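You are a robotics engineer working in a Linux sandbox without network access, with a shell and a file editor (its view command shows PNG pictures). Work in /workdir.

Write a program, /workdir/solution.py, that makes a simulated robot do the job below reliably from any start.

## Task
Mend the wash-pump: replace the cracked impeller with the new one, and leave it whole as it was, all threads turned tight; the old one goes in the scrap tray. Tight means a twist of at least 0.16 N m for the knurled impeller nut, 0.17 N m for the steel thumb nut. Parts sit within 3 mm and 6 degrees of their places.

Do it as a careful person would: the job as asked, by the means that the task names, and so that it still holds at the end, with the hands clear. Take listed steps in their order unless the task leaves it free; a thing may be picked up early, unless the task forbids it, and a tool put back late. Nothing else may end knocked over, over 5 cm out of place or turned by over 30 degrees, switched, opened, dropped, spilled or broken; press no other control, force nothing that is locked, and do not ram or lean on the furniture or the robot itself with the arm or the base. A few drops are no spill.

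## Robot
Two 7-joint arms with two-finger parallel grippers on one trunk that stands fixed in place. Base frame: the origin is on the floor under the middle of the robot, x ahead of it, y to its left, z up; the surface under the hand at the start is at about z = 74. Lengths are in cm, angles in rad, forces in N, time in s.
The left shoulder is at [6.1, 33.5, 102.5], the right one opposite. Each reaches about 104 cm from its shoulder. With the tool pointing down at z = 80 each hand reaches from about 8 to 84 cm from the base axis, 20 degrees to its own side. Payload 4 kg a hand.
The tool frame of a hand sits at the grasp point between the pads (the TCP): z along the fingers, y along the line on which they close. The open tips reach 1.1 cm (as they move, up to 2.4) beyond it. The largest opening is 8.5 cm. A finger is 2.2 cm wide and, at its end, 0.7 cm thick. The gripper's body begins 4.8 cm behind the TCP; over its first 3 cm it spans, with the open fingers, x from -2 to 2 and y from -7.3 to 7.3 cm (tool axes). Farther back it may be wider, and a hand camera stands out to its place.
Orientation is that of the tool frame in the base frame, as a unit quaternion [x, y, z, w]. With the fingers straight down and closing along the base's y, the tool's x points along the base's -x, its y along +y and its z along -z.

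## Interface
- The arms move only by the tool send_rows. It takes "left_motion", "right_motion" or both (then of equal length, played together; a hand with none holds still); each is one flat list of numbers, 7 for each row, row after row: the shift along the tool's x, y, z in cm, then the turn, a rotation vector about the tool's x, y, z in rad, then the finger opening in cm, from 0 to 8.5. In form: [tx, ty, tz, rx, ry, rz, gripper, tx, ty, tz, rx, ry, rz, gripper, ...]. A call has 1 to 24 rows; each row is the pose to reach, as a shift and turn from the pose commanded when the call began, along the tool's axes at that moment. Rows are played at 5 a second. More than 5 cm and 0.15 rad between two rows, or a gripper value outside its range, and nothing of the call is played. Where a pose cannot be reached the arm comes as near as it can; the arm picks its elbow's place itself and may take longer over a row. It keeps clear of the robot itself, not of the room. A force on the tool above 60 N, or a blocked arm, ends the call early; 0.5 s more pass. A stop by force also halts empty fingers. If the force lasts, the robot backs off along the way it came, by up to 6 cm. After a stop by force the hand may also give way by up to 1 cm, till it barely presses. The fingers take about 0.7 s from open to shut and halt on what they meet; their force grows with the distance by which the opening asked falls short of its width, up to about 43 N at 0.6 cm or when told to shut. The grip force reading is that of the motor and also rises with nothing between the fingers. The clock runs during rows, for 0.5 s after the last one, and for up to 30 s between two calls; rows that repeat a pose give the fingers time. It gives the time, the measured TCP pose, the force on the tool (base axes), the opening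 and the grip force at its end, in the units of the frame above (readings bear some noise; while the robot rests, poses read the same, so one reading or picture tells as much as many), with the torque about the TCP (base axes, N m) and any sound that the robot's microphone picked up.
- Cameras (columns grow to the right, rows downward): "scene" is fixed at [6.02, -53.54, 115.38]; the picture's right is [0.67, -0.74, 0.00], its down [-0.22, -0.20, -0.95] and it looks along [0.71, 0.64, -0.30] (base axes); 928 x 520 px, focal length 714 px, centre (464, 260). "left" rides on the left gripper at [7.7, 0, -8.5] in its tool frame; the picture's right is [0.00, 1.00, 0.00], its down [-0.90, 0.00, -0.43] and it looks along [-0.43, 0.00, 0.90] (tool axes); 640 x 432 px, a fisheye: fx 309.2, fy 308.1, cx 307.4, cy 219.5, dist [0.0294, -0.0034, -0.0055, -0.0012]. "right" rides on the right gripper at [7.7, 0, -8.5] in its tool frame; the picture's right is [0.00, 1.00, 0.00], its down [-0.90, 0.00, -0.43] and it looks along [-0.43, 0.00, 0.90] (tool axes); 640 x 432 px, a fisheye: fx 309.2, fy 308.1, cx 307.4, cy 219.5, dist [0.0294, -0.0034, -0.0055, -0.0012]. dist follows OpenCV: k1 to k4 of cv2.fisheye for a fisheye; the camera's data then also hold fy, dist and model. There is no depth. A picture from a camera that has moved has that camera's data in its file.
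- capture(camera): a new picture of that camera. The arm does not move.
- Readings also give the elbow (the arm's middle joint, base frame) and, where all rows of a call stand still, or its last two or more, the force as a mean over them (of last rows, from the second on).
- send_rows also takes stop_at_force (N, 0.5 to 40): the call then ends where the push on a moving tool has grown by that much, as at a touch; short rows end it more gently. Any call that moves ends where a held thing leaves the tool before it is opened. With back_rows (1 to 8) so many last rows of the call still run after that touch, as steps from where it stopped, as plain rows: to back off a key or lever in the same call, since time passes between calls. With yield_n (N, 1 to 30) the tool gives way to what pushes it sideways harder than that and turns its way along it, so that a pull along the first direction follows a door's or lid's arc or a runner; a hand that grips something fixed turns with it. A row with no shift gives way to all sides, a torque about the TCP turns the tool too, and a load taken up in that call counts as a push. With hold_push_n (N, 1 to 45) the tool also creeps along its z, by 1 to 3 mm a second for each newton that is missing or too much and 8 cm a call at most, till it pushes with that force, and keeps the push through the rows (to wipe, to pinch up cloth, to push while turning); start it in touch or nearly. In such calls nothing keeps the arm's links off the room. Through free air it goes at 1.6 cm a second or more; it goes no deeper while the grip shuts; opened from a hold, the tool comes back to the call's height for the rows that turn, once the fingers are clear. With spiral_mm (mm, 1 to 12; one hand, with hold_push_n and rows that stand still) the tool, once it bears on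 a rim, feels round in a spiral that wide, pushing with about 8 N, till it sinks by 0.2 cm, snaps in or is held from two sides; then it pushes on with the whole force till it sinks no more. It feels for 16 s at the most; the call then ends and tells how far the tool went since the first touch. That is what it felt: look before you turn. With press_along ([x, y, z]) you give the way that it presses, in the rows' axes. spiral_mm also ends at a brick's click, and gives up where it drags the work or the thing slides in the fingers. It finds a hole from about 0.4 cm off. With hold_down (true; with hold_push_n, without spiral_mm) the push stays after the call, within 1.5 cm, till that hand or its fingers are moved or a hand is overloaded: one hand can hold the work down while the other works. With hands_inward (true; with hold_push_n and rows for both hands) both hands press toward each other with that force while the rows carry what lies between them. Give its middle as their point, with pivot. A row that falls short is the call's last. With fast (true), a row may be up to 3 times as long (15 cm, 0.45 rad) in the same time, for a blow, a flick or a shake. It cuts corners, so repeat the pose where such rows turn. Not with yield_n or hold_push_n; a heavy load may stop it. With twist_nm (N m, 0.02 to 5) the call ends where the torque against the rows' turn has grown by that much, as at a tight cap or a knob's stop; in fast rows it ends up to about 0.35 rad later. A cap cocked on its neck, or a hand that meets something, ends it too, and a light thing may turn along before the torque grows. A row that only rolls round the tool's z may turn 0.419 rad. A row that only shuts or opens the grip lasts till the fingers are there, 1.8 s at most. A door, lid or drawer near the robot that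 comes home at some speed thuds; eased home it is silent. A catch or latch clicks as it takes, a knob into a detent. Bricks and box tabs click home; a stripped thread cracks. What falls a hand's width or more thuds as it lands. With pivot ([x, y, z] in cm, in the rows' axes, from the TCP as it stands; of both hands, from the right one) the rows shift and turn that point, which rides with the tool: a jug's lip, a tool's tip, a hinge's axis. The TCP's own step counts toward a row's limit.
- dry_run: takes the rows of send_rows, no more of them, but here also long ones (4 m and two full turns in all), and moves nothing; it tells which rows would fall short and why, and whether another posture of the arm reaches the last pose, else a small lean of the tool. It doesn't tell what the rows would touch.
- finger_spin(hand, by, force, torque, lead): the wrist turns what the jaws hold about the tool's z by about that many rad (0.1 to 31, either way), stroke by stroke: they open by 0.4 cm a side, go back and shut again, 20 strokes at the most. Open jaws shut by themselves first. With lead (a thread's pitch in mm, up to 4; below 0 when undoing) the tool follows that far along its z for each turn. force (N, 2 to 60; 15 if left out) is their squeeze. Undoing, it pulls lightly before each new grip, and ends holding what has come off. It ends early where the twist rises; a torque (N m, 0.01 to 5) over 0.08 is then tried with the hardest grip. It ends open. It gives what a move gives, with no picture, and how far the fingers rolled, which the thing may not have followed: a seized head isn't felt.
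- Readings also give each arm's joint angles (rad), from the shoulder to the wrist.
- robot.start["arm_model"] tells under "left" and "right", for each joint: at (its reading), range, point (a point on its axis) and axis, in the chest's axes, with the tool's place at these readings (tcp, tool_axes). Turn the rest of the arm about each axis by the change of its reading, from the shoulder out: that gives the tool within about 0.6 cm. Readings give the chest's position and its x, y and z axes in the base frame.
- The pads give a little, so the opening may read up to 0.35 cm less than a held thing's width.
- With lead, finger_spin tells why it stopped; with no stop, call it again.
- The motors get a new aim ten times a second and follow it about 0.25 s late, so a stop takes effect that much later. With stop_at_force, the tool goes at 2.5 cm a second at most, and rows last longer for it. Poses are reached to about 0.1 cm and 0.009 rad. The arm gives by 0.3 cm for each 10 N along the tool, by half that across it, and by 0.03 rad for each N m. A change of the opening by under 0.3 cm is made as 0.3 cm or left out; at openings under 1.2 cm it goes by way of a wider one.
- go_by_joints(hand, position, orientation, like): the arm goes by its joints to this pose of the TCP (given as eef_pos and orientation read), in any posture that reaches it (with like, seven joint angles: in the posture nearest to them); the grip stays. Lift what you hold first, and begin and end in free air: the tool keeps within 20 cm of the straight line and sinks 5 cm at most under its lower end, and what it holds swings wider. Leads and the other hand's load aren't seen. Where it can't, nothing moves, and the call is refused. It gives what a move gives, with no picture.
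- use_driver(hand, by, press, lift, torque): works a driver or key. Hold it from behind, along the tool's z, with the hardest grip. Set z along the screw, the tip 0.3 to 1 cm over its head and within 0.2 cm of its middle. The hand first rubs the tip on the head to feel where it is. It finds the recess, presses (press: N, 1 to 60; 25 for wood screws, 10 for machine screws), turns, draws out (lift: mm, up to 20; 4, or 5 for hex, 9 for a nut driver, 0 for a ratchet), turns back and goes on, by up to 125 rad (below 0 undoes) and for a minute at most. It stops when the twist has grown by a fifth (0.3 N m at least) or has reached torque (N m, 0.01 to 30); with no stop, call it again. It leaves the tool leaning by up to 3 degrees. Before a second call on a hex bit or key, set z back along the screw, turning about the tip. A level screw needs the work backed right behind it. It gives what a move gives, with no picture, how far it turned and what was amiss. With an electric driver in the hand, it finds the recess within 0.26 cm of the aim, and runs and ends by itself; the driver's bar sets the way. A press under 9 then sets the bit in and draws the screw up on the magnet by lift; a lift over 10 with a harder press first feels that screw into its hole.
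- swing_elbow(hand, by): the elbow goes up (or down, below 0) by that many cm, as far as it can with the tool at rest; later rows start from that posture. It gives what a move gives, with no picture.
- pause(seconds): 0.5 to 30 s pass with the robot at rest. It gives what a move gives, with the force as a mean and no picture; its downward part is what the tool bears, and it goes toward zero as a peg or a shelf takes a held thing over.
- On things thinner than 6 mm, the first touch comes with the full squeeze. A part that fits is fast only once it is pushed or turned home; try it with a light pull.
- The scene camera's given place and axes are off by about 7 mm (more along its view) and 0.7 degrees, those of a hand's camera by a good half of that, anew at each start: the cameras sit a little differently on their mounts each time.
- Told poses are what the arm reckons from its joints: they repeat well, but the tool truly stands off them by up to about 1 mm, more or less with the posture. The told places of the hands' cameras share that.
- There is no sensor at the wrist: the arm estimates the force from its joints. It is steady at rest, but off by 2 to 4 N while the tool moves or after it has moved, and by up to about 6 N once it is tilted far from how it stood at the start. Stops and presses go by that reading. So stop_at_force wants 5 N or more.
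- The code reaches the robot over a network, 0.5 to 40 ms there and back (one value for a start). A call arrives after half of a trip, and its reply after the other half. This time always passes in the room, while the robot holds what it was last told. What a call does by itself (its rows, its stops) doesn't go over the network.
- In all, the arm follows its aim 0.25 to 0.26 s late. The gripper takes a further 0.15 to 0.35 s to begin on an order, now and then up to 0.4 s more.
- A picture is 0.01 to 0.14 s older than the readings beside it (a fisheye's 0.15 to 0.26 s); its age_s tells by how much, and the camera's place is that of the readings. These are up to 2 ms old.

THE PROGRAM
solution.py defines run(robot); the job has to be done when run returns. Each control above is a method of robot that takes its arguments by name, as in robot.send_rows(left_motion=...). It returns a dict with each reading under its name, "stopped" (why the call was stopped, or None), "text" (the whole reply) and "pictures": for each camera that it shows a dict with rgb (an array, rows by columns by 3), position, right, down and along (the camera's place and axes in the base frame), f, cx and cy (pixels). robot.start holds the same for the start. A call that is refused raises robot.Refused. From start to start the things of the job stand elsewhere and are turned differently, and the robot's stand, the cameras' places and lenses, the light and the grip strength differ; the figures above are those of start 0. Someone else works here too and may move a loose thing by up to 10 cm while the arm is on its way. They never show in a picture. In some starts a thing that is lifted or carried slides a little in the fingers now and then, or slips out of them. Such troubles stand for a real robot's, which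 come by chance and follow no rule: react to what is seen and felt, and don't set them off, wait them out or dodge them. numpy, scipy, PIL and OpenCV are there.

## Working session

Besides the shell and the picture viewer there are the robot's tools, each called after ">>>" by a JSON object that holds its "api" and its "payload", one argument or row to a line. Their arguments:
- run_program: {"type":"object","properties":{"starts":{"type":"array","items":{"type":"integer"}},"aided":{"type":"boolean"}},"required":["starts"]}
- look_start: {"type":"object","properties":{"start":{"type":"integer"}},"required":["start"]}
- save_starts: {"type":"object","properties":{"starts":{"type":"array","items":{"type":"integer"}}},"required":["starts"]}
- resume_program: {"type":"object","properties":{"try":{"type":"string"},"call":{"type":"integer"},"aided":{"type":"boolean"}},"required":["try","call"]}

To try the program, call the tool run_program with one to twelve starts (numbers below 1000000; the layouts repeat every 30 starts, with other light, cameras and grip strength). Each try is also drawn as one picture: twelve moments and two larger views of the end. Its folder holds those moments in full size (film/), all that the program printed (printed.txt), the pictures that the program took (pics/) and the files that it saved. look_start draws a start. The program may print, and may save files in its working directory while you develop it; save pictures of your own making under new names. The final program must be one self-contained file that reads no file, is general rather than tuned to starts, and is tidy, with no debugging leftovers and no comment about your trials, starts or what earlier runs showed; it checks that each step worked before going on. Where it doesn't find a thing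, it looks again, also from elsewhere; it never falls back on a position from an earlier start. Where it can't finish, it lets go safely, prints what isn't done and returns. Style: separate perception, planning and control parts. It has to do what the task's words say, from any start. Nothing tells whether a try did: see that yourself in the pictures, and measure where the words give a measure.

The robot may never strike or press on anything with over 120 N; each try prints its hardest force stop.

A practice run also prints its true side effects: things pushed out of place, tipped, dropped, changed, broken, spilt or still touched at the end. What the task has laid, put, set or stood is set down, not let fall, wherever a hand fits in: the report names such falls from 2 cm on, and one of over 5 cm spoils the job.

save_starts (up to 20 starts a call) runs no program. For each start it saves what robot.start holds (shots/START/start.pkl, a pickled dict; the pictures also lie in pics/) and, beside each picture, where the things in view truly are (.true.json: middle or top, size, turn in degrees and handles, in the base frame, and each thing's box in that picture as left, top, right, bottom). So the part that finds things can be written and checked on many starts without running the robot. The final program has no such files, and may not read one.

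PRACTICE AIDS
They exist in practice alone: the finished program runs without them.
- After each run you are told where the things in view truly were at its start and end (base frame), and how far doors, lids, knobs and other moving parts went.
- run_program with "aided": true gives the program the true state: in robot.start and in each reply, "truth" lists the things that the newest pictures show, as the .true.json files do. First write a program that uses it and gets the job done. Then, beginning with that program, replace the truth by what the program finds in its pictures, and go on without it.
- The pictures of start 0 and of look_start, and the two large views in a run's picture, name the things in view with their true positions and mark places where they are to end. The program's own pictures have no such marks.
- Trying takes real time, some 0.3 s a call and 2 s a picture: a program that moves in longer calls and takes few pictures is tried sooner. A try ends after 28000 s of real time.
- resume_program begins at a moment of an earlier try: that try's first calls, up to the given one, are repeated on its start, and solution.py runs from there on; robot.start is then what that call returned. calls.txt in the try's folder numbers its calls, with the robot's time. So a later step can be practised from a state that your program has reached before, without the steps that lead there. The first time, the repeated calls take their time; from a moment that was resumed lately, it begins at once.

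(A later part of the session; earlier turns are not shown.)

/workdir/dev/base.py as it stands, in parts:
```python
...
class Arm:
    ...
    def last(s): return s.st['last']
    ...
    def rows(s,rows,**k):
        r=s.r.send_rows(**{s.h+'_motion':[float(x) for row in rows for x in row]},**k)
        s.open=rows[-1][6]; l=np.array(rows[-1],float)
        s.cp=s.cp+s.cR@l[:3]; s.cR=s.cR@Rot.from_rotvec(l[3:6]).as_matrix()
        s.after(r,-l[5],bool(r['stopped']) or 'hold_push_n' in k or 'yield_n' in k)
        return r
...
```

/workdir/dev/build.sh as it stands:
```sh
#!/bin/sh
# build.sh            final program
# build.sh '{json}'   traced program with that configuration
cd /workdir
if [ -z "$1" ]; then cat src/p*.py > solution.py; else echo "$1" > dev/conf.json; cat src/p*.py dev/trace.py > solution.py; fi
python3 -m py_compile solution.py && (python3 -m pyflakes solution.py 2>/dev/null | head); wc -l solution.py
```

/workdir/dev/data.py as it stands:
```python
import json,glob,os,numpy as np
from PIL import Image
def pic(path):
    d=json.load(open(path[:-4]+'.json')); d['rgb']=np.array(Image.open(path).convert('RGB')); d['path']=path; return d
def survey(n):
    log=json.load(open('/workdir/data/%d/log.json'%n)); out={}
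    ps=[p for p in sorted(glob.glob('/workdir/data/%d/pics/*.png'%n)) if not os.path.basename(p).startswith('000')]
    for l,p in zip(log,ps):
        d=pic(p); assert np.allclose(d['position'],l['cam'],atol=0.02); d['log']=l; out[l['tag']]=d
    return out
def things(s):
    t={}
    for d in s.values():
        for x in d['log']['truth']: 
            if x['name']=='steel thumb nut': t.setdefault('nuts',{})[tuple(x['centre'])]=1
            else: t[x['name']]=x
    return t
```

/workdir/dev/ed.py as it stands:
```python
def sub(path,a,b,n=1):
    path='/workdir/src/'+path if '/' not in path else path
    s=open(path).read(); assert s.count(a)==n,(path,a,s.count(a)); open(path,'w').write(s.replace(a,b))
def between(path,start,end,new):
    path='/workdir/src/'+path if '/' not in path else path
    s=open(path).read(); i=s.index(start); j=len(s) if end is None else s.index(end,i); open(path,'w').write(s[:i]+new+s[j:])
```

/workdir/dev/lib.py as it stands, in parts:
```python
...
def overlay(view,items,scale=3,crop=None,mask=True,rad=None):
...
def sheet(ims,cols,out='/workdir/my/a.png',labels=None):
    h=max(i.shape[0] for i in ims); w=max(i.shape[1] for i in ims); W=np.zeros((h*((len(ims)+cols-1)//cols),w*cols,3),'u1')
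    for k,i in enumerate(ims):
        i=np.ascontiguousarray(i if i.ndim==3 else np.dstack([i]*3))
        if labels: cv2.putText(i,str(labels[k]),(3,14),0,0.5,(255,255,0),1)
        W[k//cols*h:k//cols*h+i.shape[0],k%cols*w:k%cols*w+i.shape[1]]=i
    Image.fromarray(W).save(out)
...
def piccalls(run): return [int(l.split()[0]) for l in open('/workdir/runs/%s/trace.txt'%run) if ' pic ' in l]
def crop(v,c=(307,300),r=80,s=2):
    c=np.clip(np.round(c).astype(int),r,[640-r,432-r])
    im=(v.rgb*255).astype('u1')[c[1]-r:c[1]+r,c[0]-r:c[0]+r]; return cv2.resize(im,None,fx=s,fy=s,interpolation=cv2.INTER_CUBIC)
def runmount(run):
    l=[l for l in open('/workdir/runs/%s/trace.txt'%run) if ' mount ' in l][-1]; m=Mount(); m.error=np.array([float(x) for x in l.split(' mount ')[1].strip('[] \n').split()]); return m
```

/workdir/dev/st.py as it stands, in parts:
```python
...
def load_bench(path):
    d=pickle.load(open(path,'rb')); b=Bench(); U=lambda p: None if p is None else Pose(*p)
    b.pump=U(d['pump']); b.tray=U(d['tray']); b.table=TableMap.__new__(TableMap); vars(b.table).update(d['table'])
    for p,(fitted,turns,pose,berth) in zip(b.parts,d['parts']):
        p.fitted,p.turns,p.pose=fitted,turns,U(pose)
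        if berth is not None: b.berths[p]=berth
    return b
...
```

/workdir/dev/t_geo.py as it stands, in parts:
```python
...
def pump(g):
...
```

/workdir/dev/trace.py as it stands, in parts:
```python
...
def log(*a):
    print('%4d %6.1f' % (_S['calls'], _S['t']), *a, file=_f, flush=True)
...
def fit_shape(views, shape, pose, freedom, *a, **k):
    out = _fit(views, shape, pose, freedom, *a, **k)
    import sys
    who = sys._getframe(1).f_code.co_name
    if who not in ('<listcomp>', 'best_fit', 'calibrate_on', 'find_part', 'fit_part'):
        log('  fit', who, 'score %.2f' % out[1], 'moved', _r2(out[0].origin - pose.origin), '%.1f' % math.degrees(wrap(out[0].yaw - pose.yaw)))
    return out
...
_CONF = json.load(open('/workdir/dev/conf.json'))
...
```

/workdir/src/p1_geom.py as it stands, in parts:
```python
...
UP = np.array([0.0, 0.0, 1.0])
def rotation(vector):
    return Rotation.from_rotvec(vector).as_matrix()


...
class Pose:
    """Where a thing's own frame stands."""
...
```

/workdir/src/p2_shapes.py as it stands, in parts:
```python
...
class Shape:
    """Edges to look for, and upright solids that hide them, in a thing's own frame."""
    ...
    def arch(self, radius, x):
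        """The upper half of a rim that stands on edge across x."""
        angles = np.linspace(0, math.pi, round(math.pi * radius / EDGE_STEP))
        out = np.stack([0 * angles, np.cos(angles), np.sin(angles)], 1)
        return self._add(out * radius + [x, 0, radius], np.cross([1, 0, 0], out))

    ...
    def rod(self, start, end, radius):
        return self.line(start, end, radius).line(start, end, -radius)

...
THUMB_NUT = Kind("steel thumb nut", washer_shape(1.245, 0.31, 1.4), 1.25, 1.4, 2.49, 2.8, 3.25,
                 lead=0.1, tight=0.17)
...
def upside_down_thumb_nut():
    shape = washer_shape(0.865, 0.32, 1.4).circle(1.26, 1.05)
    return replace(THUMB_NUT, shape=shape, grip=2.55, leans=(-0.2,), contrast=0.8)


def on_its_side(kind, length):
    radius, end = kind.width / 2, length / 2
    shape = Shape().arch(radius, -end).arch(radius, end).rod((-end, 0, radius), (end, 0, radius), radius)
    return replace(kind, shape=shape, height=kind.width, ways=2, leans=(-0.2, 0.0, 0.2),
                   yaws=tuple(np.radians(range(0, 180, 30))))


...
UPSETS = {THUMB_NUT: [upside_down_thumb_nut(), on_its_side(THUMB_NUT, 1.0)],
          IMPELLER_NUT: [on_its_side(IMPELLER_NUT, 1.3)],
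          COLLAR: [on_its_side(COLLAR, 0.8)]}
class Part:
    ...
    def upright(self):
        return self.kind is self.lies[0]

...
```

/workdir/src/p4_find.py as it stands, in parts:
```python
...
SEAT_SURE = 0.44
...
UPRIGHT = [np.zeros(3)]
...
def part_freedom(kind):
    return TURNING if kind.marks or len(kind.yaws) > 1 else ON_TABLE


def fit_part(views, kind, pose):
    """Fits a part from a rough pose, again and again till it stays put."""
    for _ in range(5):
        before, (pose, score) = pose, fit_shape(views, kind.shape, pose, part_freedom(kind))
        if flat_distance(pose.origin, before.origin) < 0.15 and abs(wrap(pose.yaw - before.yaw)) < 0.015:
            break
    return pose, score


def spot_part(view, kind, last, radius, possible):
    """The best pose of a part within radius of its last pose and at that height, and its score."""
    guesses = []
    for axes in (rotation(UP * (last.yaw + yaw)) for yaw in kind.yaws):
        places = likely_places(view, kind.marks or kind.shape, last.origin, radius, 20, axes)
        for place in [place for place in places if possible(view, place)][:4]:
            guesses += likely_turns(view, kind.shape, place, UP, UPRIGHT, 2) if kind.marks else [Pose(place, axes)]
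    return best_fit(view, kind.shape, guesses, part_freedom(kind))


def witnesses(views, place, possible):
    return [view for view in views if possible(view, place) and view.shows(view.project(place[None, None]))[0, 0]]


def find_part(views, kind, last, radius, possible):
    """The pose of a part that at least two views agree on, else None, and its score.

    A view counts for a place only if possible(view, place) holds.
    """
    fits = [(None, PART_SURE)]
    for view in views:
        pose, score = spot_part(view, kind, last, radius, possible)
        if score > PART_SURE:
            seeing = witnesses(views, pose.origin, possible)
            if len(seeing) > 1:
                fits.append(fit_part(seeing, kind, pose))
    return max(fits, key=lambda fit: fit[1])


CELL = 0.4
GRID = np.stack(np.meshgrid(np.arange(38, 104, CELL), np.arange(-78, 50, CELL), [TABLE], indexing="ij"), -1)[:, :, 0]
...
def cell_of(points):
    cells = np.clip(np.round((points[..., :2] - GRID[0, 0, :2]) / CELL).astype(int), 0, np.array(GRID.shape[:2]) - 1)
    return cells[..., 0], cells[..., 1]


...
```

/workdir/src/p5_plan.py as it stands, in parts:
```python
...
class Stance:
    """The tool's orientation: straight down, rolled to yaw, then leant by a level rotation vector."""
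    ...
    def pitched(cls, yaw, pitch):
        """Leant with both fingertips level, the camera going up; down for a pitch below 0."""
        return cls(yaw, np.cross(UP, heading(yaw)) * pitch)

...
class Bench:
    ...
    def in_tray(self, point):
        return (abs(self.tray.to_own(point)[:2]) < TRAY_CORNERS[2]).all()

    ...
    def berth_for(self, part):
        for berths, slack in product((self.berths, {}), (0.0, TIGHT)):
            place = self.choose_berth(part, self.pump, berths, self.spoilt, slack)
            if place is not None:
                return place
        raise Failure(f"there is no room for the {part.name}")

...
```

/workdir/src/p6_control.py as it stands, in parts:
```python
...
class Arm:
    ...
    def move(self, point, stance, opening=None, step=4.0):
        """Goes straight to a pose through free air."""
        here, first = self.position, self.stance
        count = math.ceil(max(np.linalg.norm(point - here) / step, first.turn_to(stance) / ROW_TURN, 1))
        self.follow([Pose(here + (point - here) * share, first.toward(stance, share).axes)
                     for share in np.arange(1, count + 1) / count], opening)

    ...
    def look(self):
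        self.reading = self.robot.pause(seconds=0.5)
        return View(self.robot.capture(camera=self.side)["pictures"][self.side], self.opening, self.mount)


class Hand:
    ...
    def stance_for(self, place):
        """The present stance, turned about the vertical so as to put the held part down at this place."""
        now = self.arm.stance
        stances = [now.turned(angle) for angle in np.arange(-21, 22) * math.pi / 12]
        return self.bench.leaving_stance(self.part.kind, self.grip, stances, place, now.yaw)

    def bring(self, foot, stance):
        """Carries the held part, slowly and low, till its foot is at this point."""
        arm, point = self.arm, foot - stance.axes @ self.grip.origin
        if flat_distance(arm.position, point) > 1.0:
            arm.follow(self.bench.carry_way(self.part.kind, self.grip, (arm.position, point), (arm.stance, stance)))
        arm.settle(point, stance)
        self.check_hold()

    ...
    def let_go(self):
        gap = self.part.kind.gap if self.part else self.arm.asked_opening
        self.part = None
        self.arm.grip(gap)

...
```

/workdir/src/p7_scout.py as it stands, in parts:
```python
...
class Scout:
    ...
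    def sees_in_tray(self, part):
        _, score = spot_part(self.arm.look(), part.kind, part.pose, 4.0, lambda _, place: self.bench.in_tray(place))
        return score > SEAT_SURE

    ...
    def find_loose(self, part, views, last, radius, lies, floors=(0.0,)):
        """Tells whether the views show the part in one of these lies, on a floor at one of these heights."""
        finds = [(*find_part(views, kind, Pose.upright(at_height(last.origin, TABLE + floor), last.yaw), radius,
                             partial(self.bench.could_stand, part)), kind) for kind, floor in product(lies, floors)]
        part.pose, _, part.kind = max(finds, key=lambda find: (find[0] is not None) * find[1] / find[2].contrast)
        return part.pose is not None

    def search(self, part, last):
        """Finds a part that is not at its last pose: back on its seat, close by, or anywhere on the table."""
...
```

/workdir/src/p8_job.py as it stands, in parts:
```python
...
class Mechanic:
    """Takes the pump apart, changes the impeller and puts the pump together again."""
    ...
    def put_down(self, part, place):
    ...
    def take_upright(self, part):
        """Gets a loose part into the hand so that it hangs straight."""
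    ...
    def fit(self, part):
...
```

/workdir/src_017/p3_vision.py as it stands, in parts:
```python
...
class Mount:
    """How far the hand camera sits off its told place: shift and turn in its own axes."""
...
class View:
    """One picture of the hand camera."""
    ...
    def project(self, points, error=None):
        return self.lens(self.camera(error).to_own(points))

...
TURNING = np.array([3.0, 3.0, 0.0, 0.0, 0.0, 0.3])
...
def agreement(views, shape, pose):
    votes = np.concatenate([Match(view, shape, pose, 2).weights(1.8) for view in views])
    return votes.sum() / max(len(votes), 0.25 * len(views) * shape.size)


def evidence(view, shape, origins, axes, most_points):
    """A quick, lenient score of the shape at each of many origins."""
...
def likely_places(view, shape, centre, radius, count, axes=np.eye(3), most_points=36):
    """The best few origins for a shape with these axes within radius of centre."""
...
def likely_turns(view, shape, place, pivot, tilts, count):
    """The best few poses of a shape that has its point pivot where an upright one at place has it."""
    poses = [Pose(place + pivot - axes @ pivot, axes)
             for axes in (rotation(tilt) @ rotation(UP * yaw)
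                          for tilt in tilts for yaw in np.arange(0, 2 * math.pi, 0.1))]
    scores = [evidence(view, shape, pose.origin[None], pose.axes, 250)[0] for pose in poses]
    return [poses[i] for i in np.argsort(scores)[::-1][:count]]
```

```bash
cd /workdir; grep -v ' pic \|  fit \|calibrate\|track_pump' runs/025_start3/trace.txt | cut -c1-190 | sed -E 's/ F\[[^]]*\]//' | grep -v 'lift \|hover_over\|back_off' | head -120
```

```text
 120    0.0 == STEP 3 take off the thumb nut 2 (1 s)
 127  242.6 sees_standing thumb nut 1 -> True P[74.39 -27.65 74.00] -170.0/0.0 lie 0 true [74.5, -27.8, 74.7] -88/0
 130  247.6 close_on thumb nut 1 P[74.39 -27.65 74.00] -170.0/0.0 -> None p[74.37, -27.6, 76.77] op 2.42 20.6 turns 6.88 true [74.5, -27.7, 74.7] -88/0
 137  254.5 DROPPED 0
 151  270.5   found h1.4 -0.7 P[70.03 -26.22 74.00] -169.4/0.0 0.668
 151  270.5   found h1.4 -0.2 P[70.03 -26.19 74.00] -169.4/0.0 0.721
 151  270.5 find_loose thumb nut 1  P[73.94 -27.42 79.99] -169.4/8.6 18.000  -> True P[70.03 -26.19 74.00] -169.4/0.0 lie 1 true [70.1, -26.4, 74.7] -103/180
 151  270.5 search thumb nut 1 P[73.94 -27.42 79.99] -169.4/8.6 -> None P[70.03 -26.19 74.00] -169.4/0.0 lie 1 true [70.1, -26.4, 74.7] -103/180
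 155  277.0 sees_standing thumb nut 1 -> True P[70.09 -26.24 74.00] -169.4/0.0 lie 1 true [70.1, -26.4, 74.7] -103/180
 157  281.7 close_on thumb nut 1 P[70.09 -26.24 74.00] -169.4/0.0 -> None p[69.98, -26.43, 76.7] op 2.45 20.9 turns 6.88 true [70.0, -26.4, 74.7] -104/180
 158  282.9 tipping_place thumb nut 1 -> [62.40 -31.60 74.00] S(-2.51 1.32) 
 179  317.4   found h1.4 -0.7 P[62.66 -31.66 74.00] 0.0/0.0 0.824
 179  317.4 find_loose thumb nut 1  P[62.40 -31.60 74.00] 0.0/0.0 18.000  -> True P[62.66 -31.66 74.00] 0.0/0.0 lie 0 true [62.7, -31.8, 74.7] -116/0
 179  317.4 search thumb nut 1 P[62.40 -31.60 74.00] 0.0/0.0 -> None P[62.66 -31.66 74.00] 0.0/0.0 lie 0 true [62.7, -31.8, 74.7] -116/0
 179  317.4 tip_over thumb nut 1 -> None 
 183  324.4 sees_standing thumb nut 1 -> True P[62.74 -31.67 74.00] 0.0/0.0 lie 0 true [62.7, -31.8, 74.7] -116/0
 186  329.9 close_on thumb nut 1 P[62.74 -31.67 74.00] 0.0/0.0 -> None p[62.74, -31.6, 76.8] op 2.48 20.9 turns 6.88 true [62.7, -31.7, 74.7] -115/0
 190  337.8 DROPPED 1
 204  353.6   found h1.4 -0.7 P[63.41 -33.62 74.00] -30.3/0.0 0.829
 204  353.6 find_loose thumb nut 1  P[74.01 -27.98 85.96] -30.3/7.7 18.000  -> True P[63.41 -33.62 74.00] -30.3/0.0 lie 0 true [63.4, -33.8, 74.7] 50/0
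 204  353.6 search thumb nut 1 P[74.01 -27.98 85.96] -30.3/7.7 -> None P[63.41 -33.62 74.00] -30.3/0.0 lie 0 true [63.4, -33.8, 74.7] 50/0
 208  361.8 sees_standing thumb nut 1 -> True P[63.38 -33.70 74.00] -30.3/0.0 lie 0 true [63.4, -33.8, 74.7] 50/0
 213  368.7 close_on thumb nut 1 P[63.38 -33.70 74.00] -30.3/0.0 -> None p[63.38, -33.75, 76.85] op 2.45 21.2 turns 6.88 true [63.4, -33.8, 74.7] 50/0
 217  377.1 DROPPED 2
 231  394.9   found h1.4 -0.7 P[77.48 -28.17 74.00] -15.2/0.0 0.839
 231  394.9 find_loose thumb nut 1  P[76.01 -28.02 80.66] -15.2/40.4 18.000  -> True P[77.48 -28.17 74.00] -15.2/0.0 lie 0 true [77.5, -28.4, 74.7] 83/0
 231  394.9 search thumb nut 1 P[76.01 -28.02 80.66] -15.2/40.4 -> None P[77.48 -28.17 74.00] -15.2/0.0 lie 0 true [77.5, -28.4, 74.7] 83/0
 237  410.5 sees_standing thumb nut 1 -> True P[77.37 -28.32 74.00] -15.2/0.0 lie 0 true [77.5, -28.4, 74.7] 83/0
 240  416.0 close_on thumb nut 1 P[77.37 -28.32 74.00] -15.2/0.0 -> None p[77.05, -28.21, 77.08] op 2.48 21.2 turns 6.88 true [77.5, -28.4, 74.7] 83/0
 249  436.4 lower_onto 74.000 -> 0.057 p[74.2, -27.9, 77.12] op 2.48 20.8 turns 6.88 true [74.5, -27.8, 74.7] 143/0
 253  439.5 sees_standing thumb nut 1 -> True P[74.49 -27.54 74.00] 44.8/0.0 lie 0 true [74.5, -27.8, 74.7] 143/0
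 253  439.5 put_down thumb nut 1 [74.40 -27.60 74.00] -> None 
 261  454.2 sees_standing thumb nut 1 -> True P[74.42 -27.64 74.00] 44.8/0.0 lie 0 true [74.5, -27.8, 74.7] 143/0
 268  462.6 close_on thumb nut 1 P[74.42 -27.64 74.00] 44.8/0.0 -> None p[74.42, -27.68, 76.76] op 2.48 21.1 turns 6.88 true [74.5, -27.8, 74.7] 143/0
 275  469.4 DROPPED 3
 289  485.6   found h1.4 -0.7 P[67.28 -24.04 74.00] 45.1/0.0 0.841
 289  485.6 find_loose thumb nut 1  P[74.00 -27.46 85.89] 45.1/6.1 18.000  -> True P[67.28 -24.04 74.00] 45.1/0.0 lie 0 true [67.4, -24.2, 74.7] 134/0
 289  485.6 search thumb nut 1 P[74.00 -27.46 85.89] 45.1/6.1 -> None P[67.28 -24.04 74.00] 45.1/0.0 lie 0 true [67.4, -24.2, 74.7] 134/0
 293  494.4 sees_standing thumb nut 1 -> True P[67.38 -24.08 74.00] 45.1/0.0 lie 0 true [67.4, -24.2, 74.7] 134/0
 323  531.0   found h1.8 -0.7 P[66.81 -28.68 74.00] -118.3/0.0 0.845
 323  531.0 find_loose new impeller  P[68.24 -28.85 74.00] -118.3/0.0 18.000  -> True P[66.81 -28.68 74.00] -118.3/0.0 lie 0 true [66.9, -28.9, 74.9] -71/0
 323  531.0 search new impeller P[68.24 -28.85 74.00] -118.3/0.0 -> None P[66.81 -28.68 74.00] -118.3/0.0 lie 0 true [66.9, -28.9, 74.9] -71/0
 323  531.0 check_round [67.50 -24.10 77.14] -> None 
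 323  531.0 recover thumb nut 2 -> None 
 327  535.8 sees_standing thumb nut 1 -> True P[67.35 -24.08 74.00] 45.1/0.0 lie 0 true [67.4, -24.2, 74.7] 134/0
 344  557.2 check_round [67.34 -24.03 77.59] -> None 
 344  557.2 recover thumb nut 2 -> None 
 349  565.7 sees_standing thumb nut 1 -> True P[67.37 -24.09 74.00] 45.1/0.0 lie 0 true [67.4, -24.2, 74.7] 134/0
 357  574.9 close_on thumb nut 1 P[67.37 -24.09 74.00] 45.1/0.0 -> None p[67.66, -24.25, 77.04] op 2.48 20.9 turns 6.88 true [67.4, -24.2, 74.7] 134/0
 364  587.1 lower_onto 74.000 -> -0.051 p[72.66, -27.84, 77.02] op 2.48 21.3 turns 6.88 true [72.8, -27.7, 74.7] 44/0
 368  590.4 sees_standing thumb nut 1 -> True P[72.80 -27.52 74.00] -44.6/0.0 lie 0 true [72.8, -27.7, 74.7] 44/0
 368  590.4 put_down thumb nut 1 [72.80 -27.60 74.00] -> None 
 375  596.9 sees_standing thumb nut 1 -> True P[72.78 -27.47 74.00] -44.6/0.0 lie 0 true [72.8, -27.7, 74.7] 44/0
 379  603.2 close_on thumb nut 1 P[72.78 -27.47 74.00] -44.6/0.0 -> None p[72.82, -27.49, 76.85] op 2.45 20.9 turns 6.88 true [72.8, -27.7, 74.7] 44/0
 386  610.5 DROPPED 0
 399  626.0   found h1.4 -0.7 P[70.41 -32.62 74.00] -58.2/0.0 0.698
 399  626.0   found h1.4 -0.2 P[70.43 -32.64 74.00] -58.2/0.0 0.763
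 399  626.0 find_loose thumb nut 1  P[72.22 -28.51 80.15] -58.2/19.3 18.000  -> True P[70.43 -32.64 74.00] -58.2/0.0 lie 1 true [70.5, -32.9, 74.7] -70/180
 399  626.0 search thumb nut 1 P[72.22 -28.51 80.15] -58.2/19.3 -> None P[70.43 -32.64 74.00] -58.2/0.0 lie 1 true [70.5, -32.9, 74.7] -70/180
 403  633.5 sees_standing thumb nut 1 -> True P[70.41 -32.74 74.00] -58.2/0.0 lie 1 true [70.5, -32.9, 74.7] -70/180
 408  639.9 close_on thumb nut 1 P[70.41 -32.74 74.00] -58.2/0.0 -> None p[70.17, -32.64, 76.77] op 2.45 20.9 turns 6.88 true [70.5, -32.9, 74.7] -70/179
 409  641.0 tipping_place thumb nut 1 -> [61.20 -31.60 74.00] S(-2.51 1.32) 
 431  677.9   found h1.4 -0.7 P[61.06 -30.75 74.00] 0.0/0.0 0.854
 431  677.9 find_loose thumb nut 1  P[61.20 -31.60 74.00] 0.0/0.0 18.000  -> True P[61.06 -30.75 74.00] 0.0/0.0 lie 0 true [61.1, -31.0, 74.7] 8/0
 431  677.9 search thumb nut 1 P[61.20 -31.60 74.00] 0.0/0.0 -> None P[61.06 -30.75 74.00] 0.0/0.0 lie 0 true [61.1, -31.0, 74.7] 8/0
 431  677.9 tip_over thumb nut 1 -> None 
 435  688.8 sees_standing thumb nut 1 -> True P[61.13 -30.79 74.00] 0.0/0.0 lie 0 true [61.1, -31.0, 74.7] 8/0
 440  695.8 close_on thumb nut 1 P[61.13 -30.79 74.00] 0.0/0.0 -> None p[61.11, -30.8, 76.78] op 2.48 20.5 turns 6.88 true [61.1, -30.9, 74.7] 8/0
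 447  709.6 DROPPED 1
 461  725.6   found h1.4 -0.7 P[69.76 -36.34 74.00] -151.2/0.0 0.874
 461  725.6 find_loose thumb nut 1  P[72.39 -28.27 86.06] -151.2/15.5 18.000  -> True P[69.76 -36.34 74.00] -151.2/0.0 lie 0 true [69.8, -36.6, 74.7] -136/0
 461  725.6 search thumb nut 1 P[72.39 -28.27 86.06] -151.2/15.5 -> None P[69.76 -36.34 74.00] -151.2/0.0 lie 0 true [69.8, -36.6, 74.7] -136/0
 465  733.8 sees_standing thumb nut 1 -> True P[69.71 -36.41 74.00] -151.2/0.0 lie 0 true [69.8, -36.6, 74.7] -136/0
 475  744.0 close_on thumb nut 1 P[69.71 -36.41 74.00] -151.2/0.0 -> None p[69.74, -36.41, 76.84] op 2.42 21.1 turns 6.88 true [69.8, -36.6, 74.7] -136/0
 482  758.7 DROPPED 2
 496  775.8   found h1.4 -0.7 P[73.95 -24.72 74.00] -55.1/0.0 0.848
 496  775.8 find_loose thumb nut 1  P[73.70 -26.03 80.63] -55.1/39.8 18.000  -> True P[73.95 -24.72 74.00] -55.1/0.0 lie 0 true [74.0, -25.0, 74.7] 5/0
 496  775.8 search thumb nut 1 P[73.70 -26.03 80.63] -55.1/39.8 -> None P[73.95 -24.72 74.00] -55.1/0.0 lie 0 true [74.0, -25.0, 74.7] 5/0
 501  785.0 sees_standing thumb nut 1 -> True P[73.92 -24.78 74.00] -55.1/0.0 lie 0 true [74.0, -25.0, 74.7] 5/0
 504  790.6 close_on thumb nut 1 P[73.92 -24.78 74.00] -55.1/0.0 -> None p[73.88, -24.8, 76.84] op 2.48 21.2 turns 6.88 true [73.9, -25.0, 74.7] 5/0
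 509  799.1 DROPPED 3
 523  817.5   found h1.4 -0.7 P[73.32 -26.09 74.00] -115.3/0.0 0.856
 523  817.5 find_loose thumb nut 1  P[73.29 -26.35 86.33] -115.3/28.2 18.000  -> True P[73.32 -26.09 74.00] -115.3/0.0 lie 0 true [73.4, -26.4, 74.7] -43/0
 523  817.5 search thumb nut 1 P[73.29 -26.35 86.33] -115.3/28.2 -> None P[73.32 -26.09 74.00] -115.3/0.0 lie 0 true [73.4, -26.4, 74.7] -43/0
 528  825.9 sees_standing thumb nut 1 -> True P[73.33 -26.06 74.00] -115.3/0.0 lie 0 true [73.4, -26.4, 74.7] -43/0
 530  830.1 close_on thumb nut 1 P[73.33 -26.06 74.00] -115.3/0.0 -> None p[73.31, -26.01, 76.82] op 2.34 21.2 turns 6.88 true [73.3, -26.3, 74.7] -43/0
 537  838.0 DROPPED 4
 551  853.7   found h1.4 -0.7 P[70.64 -38.91 74.00] -115.4/0.0 0.649
 551  853.7   found h1.4 -0.2 P[70.65 -38.98 74.00] -115.4/0.0 0.763
 551  853.7 find_loose thumb nut 1  P[72.71 -27.93 86.13] -115.4/5.9 18.000  -> True P[70.65 -38.98 74.00] -115.4/0.0 lie 1 true [70.6, -39.2, 74.7] 30/180
 551  853.7 search thumb nut 1 P[72.71 -27.93 86.13] -115.4/5.9 -> None P[70.65 -38.98 74.00] -115.4/0.0 lie 1 true [70.6, -39.2, 74.7] 30/180
 555  861.5 sees_standing thumb nut 1 -> True P[70.63 -39.08 74.00] -115.4/0.0 lie 1 true [70.6, -39.2, 74.7] 30/180
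 558  866.5 close_on thumb nut 1 P[70.63 -39.08 74.00] -115.4/0.0 -> None p[70.47, -38.95, 76.72] op 2.42 20.6 turns 6.88 true [70.6, -39.2, 74.7] 30/180
 559  867.7 tipping_place thumb nut 1 -> [61.20 -31.60 74.00] S(-2.51 1.32) 
 578  902.7 find_loose thumb nut 1  P[61.20 -31.60 74.00] 0.0/0.0 18.000  -> False None lie 0 true [62.6, -30.3, 75.2] -53/90
 590  922.1 study_pump  -> None P[61.04 -15.55 74.00] -118.5/0.0 true [61.1, -15.8, 80.0] -29/0 mount [-0.023 0.199 0.270 0.005 -0.001 0.006]
 590  922.1 find_loose thumb nut 1  P[61.04 -15.55 74.00] -118.5/0.0 10.300  0.000 0.800 7.600 -> False None lie 0 true [63.9, -10.7, 84.9] -29/0
 608  951.0 find_loose thumb nut 1  P[61.20 -31.60 74.00] 0.0/0.0 45.000  -> False None lie 0 true [62.6, -30.3, 75.2] -53/90
 608  951.0 ! search thumb nut 1 P[61.20 -31.60 74.00] 0.0/0.0 Failure('the thumb nut 1 is not to be found')
 608  951.0 ! tip_over thumb nut 1 Failure('the thumb nut 1 is not to be found')
 609  966.0 == END (1039 s)
```

```bash
cd /workdir; cat >> dev/lib.py <<'E'
def resviews(run,calls,mount=None):
    """views of a resumed traced run by call number"""
    mount=mount or Mount(); op={}
    for l in open('/workdir/runs/%s/rows.txt'%run):
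        w=l.split(); op[int(w[0])]=float(w[w.index('op')+1])
    ps=sorted(glob.glob('/workdir/runs/%s/pics/*_right.png'%run),key=lambda p:int(os.path.basename(p).split('_')[0])); cs=piccalls(run)
    ps=ps[len(ps)-len(cs):]
    return [View(pic(ps[cs.index(c)]),op[c-1],mount) for c in calls]
E
cat > dev/t_side.py <<'E'
exec(open('/workdir/dev/lib.py').read())
run='025_start3'; m=runmount(run); cs=[c for c in piccalls(run) if 559<c<=590]; print(cs)
vs=resviews(run,cs,m); p=np.array([62.6,-30.1,75.2])
sheet([crop(v,v.project(p),32,5) for v in vs],4)
E
python3 dev/t_side.py; awk '$1>=559 && $1<=566' runs/025_start3/rows.txt | sed -E 's/ M \[[^]]*\]//' | cut -c1-200;  awk '$1>=293 && $1<=297 || $1>=327&& $1<=330' runs/025_start3/rows.txt | sed -E 's/ M \[[^]]*\]//' | cut -c1-200; grep hover_over runs/025_start3/trace.txt | sed -n 7,10p
```

```text
[569, 572, 575, 578, 581, 584, 587, 590]
559 867.7 send_rows 3 [-0.18 0.00 -0.88 0.00 0.00 0.00 1.87] 14.0 p [70.48, -38.92, 77.67] F [-1.4, 0.8, 0.0] op 2.42 20.7 q [-0.13,0.97,-0.20,1.24,0.40,0.82,2.21]  
560 873.1 send_rows 19 [11.19 -0.79 -4.66 0.18 0.14 1.79 1.87]  p [60.88, -31.81, 79.98] F [-1.3, -1.0, 0.6] op 2.42 20.5 q [0.11,0.82,0.16,1.45,-0.14,0.88,0.72]  
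561 876.0 send_rows 10 [0.38 0.02 -0.12 0.00 1.32 -0.00 1.87]  p [61.26, -31.61, 80.12] F [0.9, 2.1, -1.4] op 2.42 20.8 q [-1.28,1.80,-1.20,2.05,0.16,-0.21,1.74]  
562 879.3 send_rows 13 [-2.93 0.00 0.74 0.00 0.00 0.00 1.87] 10.0 p [61.23, -31.6, 76.99] F [2.7, 2.5, -1.1] op 2.42 20.5 q [-1.29,1.87,-1.17,2.01,0.21,-0.18,1.76]  
563 880.4 send_rows 1 [0.00 0.00 0.00 0.00 0.00 0.00 3.25]  p [61.23, -31.6, 77.01] F [2.6, 2.5, -0.7] op 3.33 0.1 q [-1.29,1.87,-1.17,2.01,0.21,-0.18,1.76]  
564 881.4 send_rows 2 [4.46 -0.01 -1.14 -0.00 0.00 -0.00 3.25]  p [61.22, -31.56, 81.66] F [1.7, 1.4, 2.9] op 3.33 0.0 q [-1.28,1.75,-1.21,2.08,0.16,-0.23,1.70]  
565 884.7 send_rows 10 [0.00 0.00 0.00 -0.00 -1.32 0.00 3.25]  p [61.13, -31.62, 81.61] F [-1.4, -0.1, -0.4] op 3.33 0.1 q [0.11,0.80,0.15,1.43,-0.14,0.92,0.72]  
566 886.6 send_rows 3 [0.01 0.02 -8.12 0.00 -0.00 0.00 3.25]  p [61.14, -31.58, 89.72] F [0.1, -0.2, -2.1] op 3.33 0.2 q [0.11,0.70,0.16,1.34,-0.11,1.11,0.70]  
294 495.2 send_rows 1 [0.10 -0.04 -0.01 -0.00 0.00 0.00 3.25]  p [67.52, -24.06, 81.47] F [-0.1, -0.2, -0.2] op 3.29 0.0 q [0.04,1.03,-0.20,0.96,0.11,1.25,-0.70]  
295 495.9 send_rows 1 [-0.01 0.09 -0.01 -0.00 0.00 0.00 3.25]  p [67.47, -24.18, 81.5] F [-0.1, -0.7, 0.2] op 3.29 0.0 q [0.04,1.02,-0.19,0.96,0.12,1.24,-0.71]  
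296 498.8 send_rows 12 [0.41 -0.06 4.58 0.00 0.00 0.00 3.25] 10.0 p [67.5, -24.1, 77.14] F [-3.3, 0.7, 2.4] op 3.29 0.0 q [0.03,1.08,-0.21,0.99,0.14,1.16,-0.72]  
297 499.6 send_rows 1 [0.00 0.00 0.00 0.00 0.00 0.00 3.25]  p [67.5, -24.09, 77.13] F [-3.6, 0.7, 2.8] op 3.29 0.1 q [0.03,1.08,-0.21,0.99,0.14,1.16,-0.72]  
328 536.6 send_rows 1 [-0.06 0.03 -0.00 0.00 -0.00 -0.00 3.25]  p [67.38, -24.11, 81.46] F [-0.5, 1.0, -0.9] op 3.18 0.2 q [0.10,0.95,-0.10,1.10,0.09,1.09,-1.25]  
329 539.7 send_rows 12 [-0.05 0.00 4.66 0.00 0.00 0.00 3.25] 10.0 p [67.34, -24.03, 77.59] F [-0.5, -1.4, -0.5] op 3.18 0.1 q [0.10,1.00,-0.10,1.13,0.09,1.01,-1.24] stopped in row 12 (right hand): the
330 540.5 send_rows 1 [0.00 0.00 0.00 0.00 0.00 0.00 3.25]  p [67.33, -24.01, 77.6] F [-0.5, -1.2, -1.0] op 3.18 0.1 q [0.10,1.00,-0.10,1.13,0.09,1.01,-1.24]  
 293  494.4 hover_over thumb nut 1 None -> S(-3.66 0.10) 
 327  535.8 hover_over thumb nut 1 None -> S(-4.19 0.00) 
 349  565.7 hover_over thumb nut 1 None -> S(-3.66 0.30) 
 375  596.9 hover_over thumb nut 1 None -> S(-4.97 0.00) 
```

View /workdir/my/a.png

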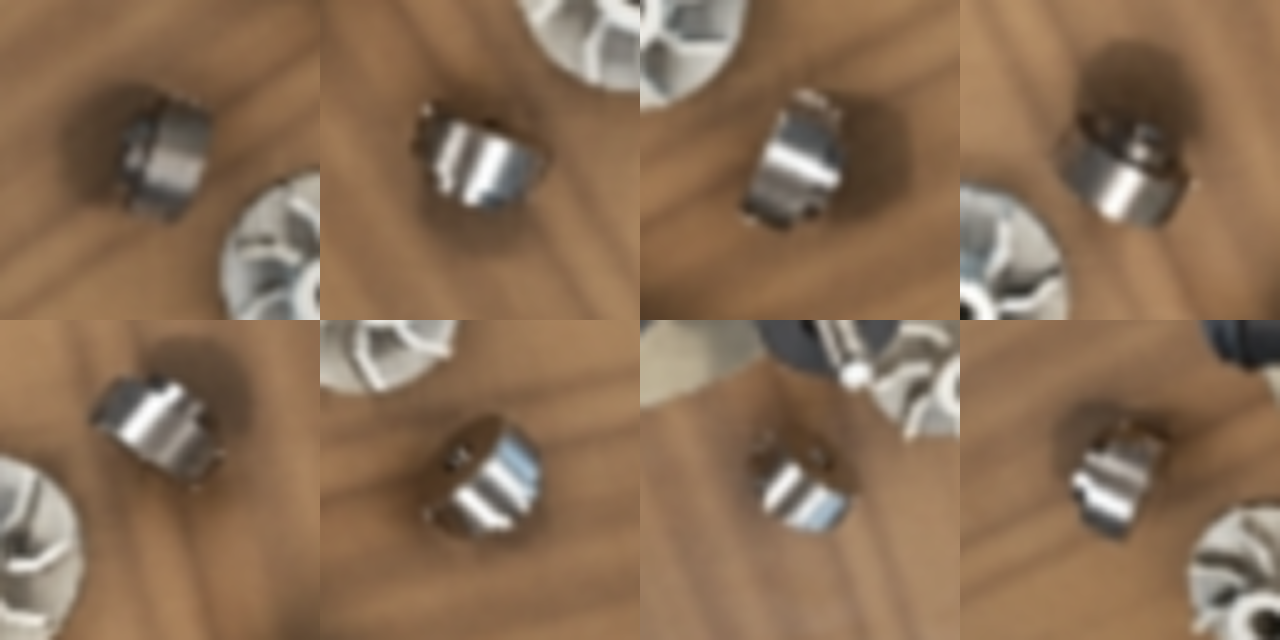

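```bash
cd /workdir; cat >> dev/t_side.py <<'E'
K=UPSETS[THUMB_NUT][1]
def side(G):
    r=G['r']; e=G['l']/2
    return Shape().arch(r,-e).arch(r,e).rod((-e,0,r),(e,0,r),r)
best=max((fit_shape(vs[:4],K.shape,Pose.upright([62.6,-30.1,74],y),TURNING) for y in np.arange(0,3.14,0.3)),key=lambda f:f[1]); print(best[0].origin,best[0].yaw,best[1])
for v in vs:
    q,s=fit_shape([v],K.shape,best[0],TURNING); q2,s2=spot_part(v,K,Pose.upright([61.2,-31.6,74]),18,lambda *a:True)
    print(q.origin.round(2),round(q.yaw,2),round(s,2),round(agreement([v],K.shape,best[0]),2),'|',q2.origin.round(2),round(s2,2))
sheet([overlay(v,[(K.shape,best[0])],5,rad=32) for v in vs],4)
E
python3 dev/t_side.py
```

```text
[569, 572, 575, 578, 581, 584, 587, 590]
[ 62.71252857 -29.9366145   74.        ] 0.6544127157888873 0.5253070603559407
[ 62.63 -29.97  74.  ] 0.63 0.58 0.47 | [ 61.   -16.81  74.  ] 0.56
[ 62.72 -29.89  74.  ] 0.63 0.51 0.46 | [ 66.82 -28.97  74.  ] 0.52
[ 62.76 -29.89  74.  ] 0.66 0.5 0.45 | [ 66.11 -28.94  74.  ] 0.55
[ 62.71 -29.95  74.  ] 0.67 0.72 0.72 | [ 62.71 -29.95  74.  ] 0.72
[ 62.75 -29.91  74.  ] 0.69 0.5 0.45 | [ 67.67 -27.82  74.  ] 0.53
[ 62.67 -29.82  74.  ] 0.53 0.51 0.5 | [ 68.27 -28.73  74.  ] 0.57
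[ 62.66 -29.81  74.  ] 0.61 0.5 0.43 | [ 55.56 -26.98  74.  ] 0.53
[ 62.6  -29.95  74.  ] 0.6 0.51 0.4 | [ 68.96 -24.9   74.  ] 0.57
```

View /workdir/my/a.png

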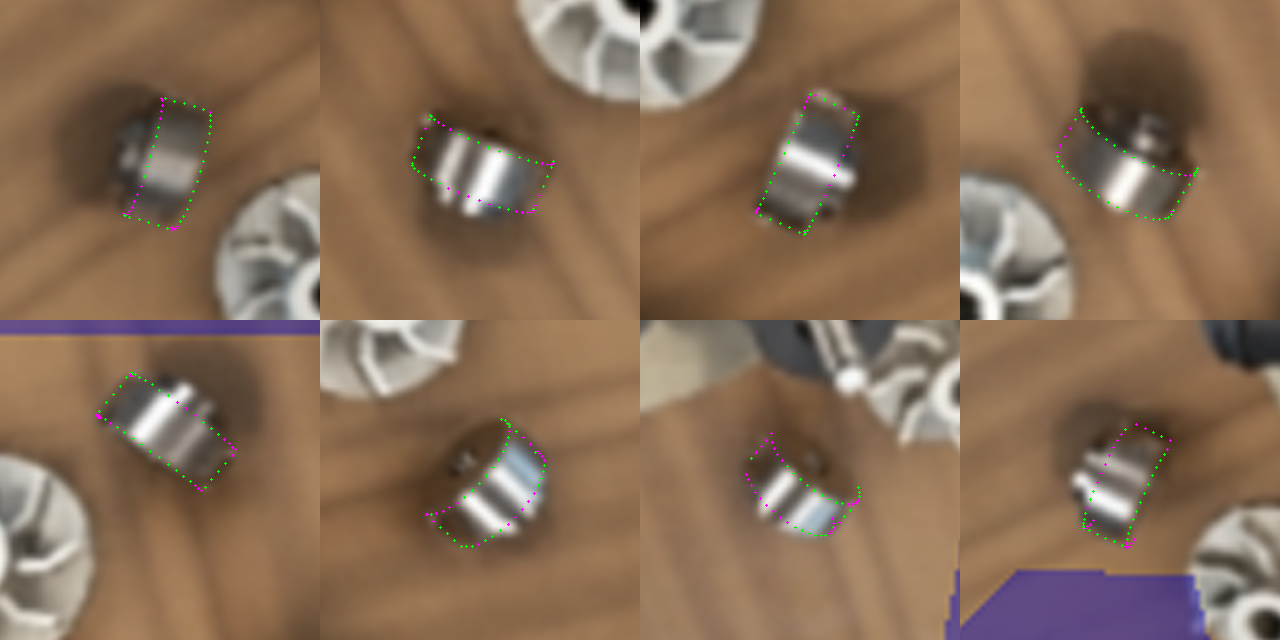

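```bash
cd /workdir; cat > dev/t_side2.py <<'E'
exec(open('/workdir/dev/lib.py').read()); exec(open('/workdir/dev/st.py').read())
run='025_start3'; m=runmount(run); cs=piccalls(run)
b=load_bench('/workdir/runs/022_start3/state_03.pkl'); nut=b.thumb_nuts[0]; nut.pose=None
b.new_impeller.pose=Pose.upright([66.81,-28.68,74])
PART_SURE=0.3
K=UPSETS[THUMB_NUT][1]
for grp in ([569,572,575,578],[581,584,587,590],[c for c in cs if 590<c<=608],[c for c in cs if 537<c<=551],[c for c in cs if 482<c<=496]):
    vs=resviews(run,grp,m); t=time.time()
    poss=partial(b.could_stand,nut); out=[]
    for v in vs:
        pose,score=spot_part(v,K,Pose.upright([61.2,-31.6,74]),18,poss)
        seeing=witnesses(vs,pose.origin,poss)
        if len(seeing)>1:
            q,s=fit_part(seeing,K,pose); out.append('%s %.2f>%.2f n%d'%(q.origin[:2].round(1),score,s,len(seeing)))
    print(grp[0],'%.1fs'%(time.time()-t),*out,sep=' | ')
E
python3 dev/t_side2.py
```

```text
569 | 3.3s | [ 64.7 -21.8] 0.42>0.17 n4 | [ 66.9 -20.1] 0.50>0.29 n3 | [ 56.3 -47.1] 0.43>0.14 n3
581 | 2.9s | [ 64.5 -23.7] 0.43>0.25 n2 | [ 62.9 -30. ] 0.47>0.35 n4 | [ 52.1 -44.9] 0.49>0.25 n3 | [ 61.9 -30.2] 0.47>0.29 n4
593 | 3.4s | [ 50.3 -17.3] 0.52>0.28 n5 | [ 50.3 -15.9] 0.57>0.23 n6 | [ 70. -17.] 0.60>0.19 n4 | [ 62.9 -29.9] 0.47>0.36 n5 | [ 63. -30.] 0.57>0.29 n5 | [ 61.8 -29.9] 0.49>0.32 n5
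542 | 3.6s | [ 69.7 -13.4] 0.53>0.27 n3 | [ 70.7 -38.9] 0.54>0.37 n4 | [ 70.7 -38.8] 0.52>0.33 n4 | [ 70.4 -38.7] 0.57>0.36 n4
487 | 3.2s | [ 74.2 -24.5] 0.51>0.31 n4 | [ 52.9 -46.3] 0.44>0.16 n3 | [ 52.6 -45. ] 0.44>0.23 n3 | [ 64.6 -23.8] 0.45>0.22 n4
```

```bash
cd /workdir; cat >> dev/t_side2.py <<'E'
vs=resviews(run,[569,572,575,578],m); p=np.array([62.7,-29.95,74])
print([poss(v,p) for v in vs], b.table.to_edge[cell_of(p)], b.table.to_clutter[cell_of(p)], b.pump.origin)
for v in vs:
    q,s=spot_part(v,K,Pose.upright([61.2,-31.6,74]),18,poss); print(q.origin,q.yaw,s)
    print([round(float(evidence(v,K.shape,p[None],rotation(UP*y),36)[0]),2) for y in (0.4,0.52,0.65,0.8)], [round(float(evidence(v,K.shape,x[None],rotation(UP*0.52),36)[0]),2) for x in likely_places(v,K.shape,p,18,20,rotation(UP*0.52))][::3])
print(fit_part(vs,K,Pose.upright(p,0.6))[1])
E
python3 dev/t_side2.py | tail -10
```

```text
[True, True, True, True] 12.400001 18.800001 [ 60.99925389 -15.61140613  74.        ]
[ 64.81676056 -21.87197081  74.        ] 1.902053056231196 0.4212356605818578
[0.09, 0.17, 0.19, 0.11] [0.31, 0.22, 0.18, 0.13, 0.13, 0.11, 0.1]
[ 66.87859385 -20.0312489   74.        ] 2.6367231420383495 0.49531197337694594
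[0.01, 0.07, 0.07, 0.01] [0.22, 0.17, 0.16, 0.17, 0.14, 0.13, 0.12]
[ 56.14550396 -47.23871144  74.        ] 1.4886385215343372 0.4327901331683611
[-0.04, 0.02, 0.07, 0.03] [0.18, 0.17, 0.15, 0.14, 0.16, 0.14, 0.13]
[ 51.66392192 -15.93747123  74.        ] 1.563404725851193 0.7653614425545617
[0.16, 0.26, 0.34, 0.27] [0.27, 0.25, 0.19, 0.13, 0.13, 0.11, 0.11]
0.5236869654885266
```

```bash
cd /workdir; cat > /tmp/e.py <<'E'
exec(open('/workdir/dev/ed.py').read())
between('p4_find.py','def spot_part(','def witnesses(','''def spot_part(view, kind, last, radius, possible):
    """The likely poses of a part within radius of its last pose and at that height, each with its score."""
    guesses = []
    for axes in (rotation(UP * (last.yaw + yaw)) for yaw in kind.yaws):
        places = likely_places(view, kind.marks or kind.shape, last.origin, radius, 20, axes)
        for place in [place for place in places if possible(view, place)][:4]:
            guesses += likely_turns(view, kind.shape, place, UP, UPRIGHT, 2) if kind.marks else [Pose(place, axes)]
    return [fit_shape([view], kind.shape, guess, part_freedom(kind)) for guess in guesses]


''')
between('p4_find.py','    fits = [(None, PART_SURE)]','CELL = 0.4','''    fits = [(None, 0.0)]
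    for view in views:
        for pose, score in spot_part(view, kind, last, radius, possible):
            seeing = witnesses(views, pose.origin, possible) if score > PART_SURE * kind.contrast else []
            if len(seeing) > 1:
                fits.append(fit_part(seeing, kind, pose))
    return max(fits, key=lambda fit: fit[1] if fit[1] > PART_SURE else 0.0)


''')
sub('p4_find.py','''    return pose, score


def spot_part''','''    return pose, score / kind.contrast


def spot_part''')
sub('p7_scout.py','''key=lambda find: (find[0] is not None) * find[1] / find[2].contrast)''','''key=lambda find: find[1])''')
sub('p7_scout.py','''        _, score = spot_part(self.arm.look(), part.kind, part.pose, 4.0, lambda _, place: self.bench.in_tray(place))
        return score > SEAT_SURE''','''        fits = spot_part(self.arm.look(), part.kind, part.pose, 4.0, lambda _, place: self.bench.in_tray(place))
        return any(score > SEAT_SURE for _, score in fits)''')
sub('p2_shapes.py','leans=(-0.2,), contrast=0.8','leans=(-0.55,), contrast=0.8')
sub('p2_shapes.py','''                   yaws=tuple(np.radians(range(0, 180, 30))))''','''                   yaws=tuple(np.radians(range(0, 180, 20))), contrast=0.75)''')
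E
python3 /tmp/e.py
cat > dev/t_side2.py <<'E'
exec(open('/workdir/dev/lib.py').read()); exec(open('/workdir/dev/st.py').read())
run='025_start3'; m=runmount(run); cs=piccalls(run)
b=load_bench('/workdir/runs/022_start3/state_03.pkl'); nut=b.thumb_nuts[0]; nut.pose=None
b.new_impeller.pose=Pose.upright([66.81,-28.68,74])
for grp in ([569,572,575,578],[581,584,587,590],[c for c in cs if 590<c<=608],[c for c in cs if 537<c<=551],[c for c in cs if 482<c<=496]):
    vs=resviews(run,grp,m); out=[]
    poss=partial(b.could_stand,nut)
    for K in nut.lies:
        t=time.time(); q,s=find_part(vs,K,Pose.upright([61.2,-31.6,74]),18,poss)
        out.append('%s %.2f (%.1fs)'%(q and (q.origin[:2].round(1),round(q.yaw,2)),s,time.time()-t))
    print(grp[0],*out,sep=' | ')
E
python3 dev/t_side2.py
```

```text
569 | None 0.00 (0.7s) | None 0.00 (0.5s) | (array([ 62.7, -29.9]), 0.66) 0.70 (5.5s)
581 | None 0.00 (0.6s) | None 0.00 (0.5s) | (array([ 62.7, -29.9]), 0.65) 0.61 (6.0s)
593 | None 0.00 (0.6s) | None 0.00 (0.7s) | (array([ 62.6, -29.9]), 0.59) 0.61 (9.4s)
542 | (array([ 70.6, -38.9]), 0.0) 0.61 (0.7s) | (array([ 70.6, -39. ]), 0.0) 0.93 (0.6s) | None 0.00 (5.6s)
487 | (array([ 74. , -24.7]), 0.0) 0.83 (0.6s) | (array([ 74. , -24.7]), 0.0) 0.66 (0.7s) | None 0.00 (5.5s)
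```

```bash
cd /workdir; sed -n '563,570p' runs/025_start3/calls.txt | cut -c1-100
cat > dev/q_drop.py <<'E'
def _probe(m, part):
    nut = m.bench.thumb_nuts[0]
    hand, arm = m.hand, m.arm
    if not _S.get('begun'):
        _S['begun'] = True
        m.bench.new_impeller.pose = Pose.upright([66.81, -28.68, 74])
        m.scout.search(nut, Pose.upright([61.2, -31.6, 74]))
    while _CONF['drops']:
        m.take_upright(nut)
        h, pitch = _CONF['drops'].pop(0)
        place = m.bench.berth_for(nut)
        st = hand.stance_for(place)
        hand.bring(place + UP * h, st)
        if pitch: arm.move(arm.position, Stance.pitched(st.yaw, pitch))
        last = hand.load
        hand.let_go()
        log('DROPPED', h, pitch)
        m.scout.search(nut, last)
    m.take_upright(nut)
    m.put_down(nut, m.bench.berth_for(nut))
Mechanic.take_off = lambda m, part: _probe(m, part)
_rec = Mechanic.recover
Mechanic.recover = lambda m, part: _rec(m, m.bench.thumb_nuts[0])
E
dev/build.sh '{"last":3,"state":"/workdir/runs/022_start3/state_03.pkl","probe":"/workdir/dev/q_drop.py","drops":[[6,0.7],[6,0.75],[6,0.65],[5,0.9]]}'
```

```text
563 880.4 s send_rows
564 881.4 s send_rows
565 884.7 s send_rows
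566 886.6 s send_rows
567 890.0 s send_rows
568 891.0 s pause
569 891.0 s capture
570 893.8 s send_rows
2053 solution.py
```

>>> {"api": "resume_program", "payload": {
  "try": "025_start3",
  "call": 566,
  "aided": true
}}

```text
start 3: the program ran to its end; ended at 1618 s after 422 calls; force stops 0; side effects: none; picture: runs/026_start3/film.png
truly, at the start (base frame, cm): wash pump motor middle [65.4, -23.6, 80.8], turned -32.0 degrees; diffuser ring middle [65.1, -23.4, 83.4], turned -32.0 degrees; pump cover middle [64.9, -23.0, 87.0], turned -32.0 degrees; steel thumb nut middle [67.9, -18.3, 85.7], turned -32.0 degrees; steel thumb nut middle [59.1, -23.1, 85.1], turned -32.0 degrees; steel thumb nut middle [67.6, -28.4, 86.3], turned -32.0 degrees; scrap top [70.2, 6.9, 74.4], turned 53.0 degrees; scrap tray middle [70.2, 6.9, 75.4], turned 53.0 degrees
truly, at the end (base frame, cm): wash pump motor middle [61.1, -15.8, 80.0], turned -29.0 degrees; new impeller middle [66.7, -28.8, 74.9], turned -72.0 degrees; diffuser ring middle [61.1, -15.8, 82.6], turned -29.0 degrees; pump cover middle [61.2, -15.5, 86.2], turned -29.0 degrees; knurled impeller nut middle [61.1, -15.8, 85.1], turned -29.0 degrees; steel thumb nut middle [63.9, -10.7, 84.9], turned -29.0 degrees; steel thumb nut middle [55.3, -15.9, 84.9], turned -29.0 degrees; steel thumb nut middle [72.9, -27.9, 74.7], turned 47.0 degrees; scrap top [70.2, 6.9, 74.4], turned 53.0 degrees
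The pump is mended.
```

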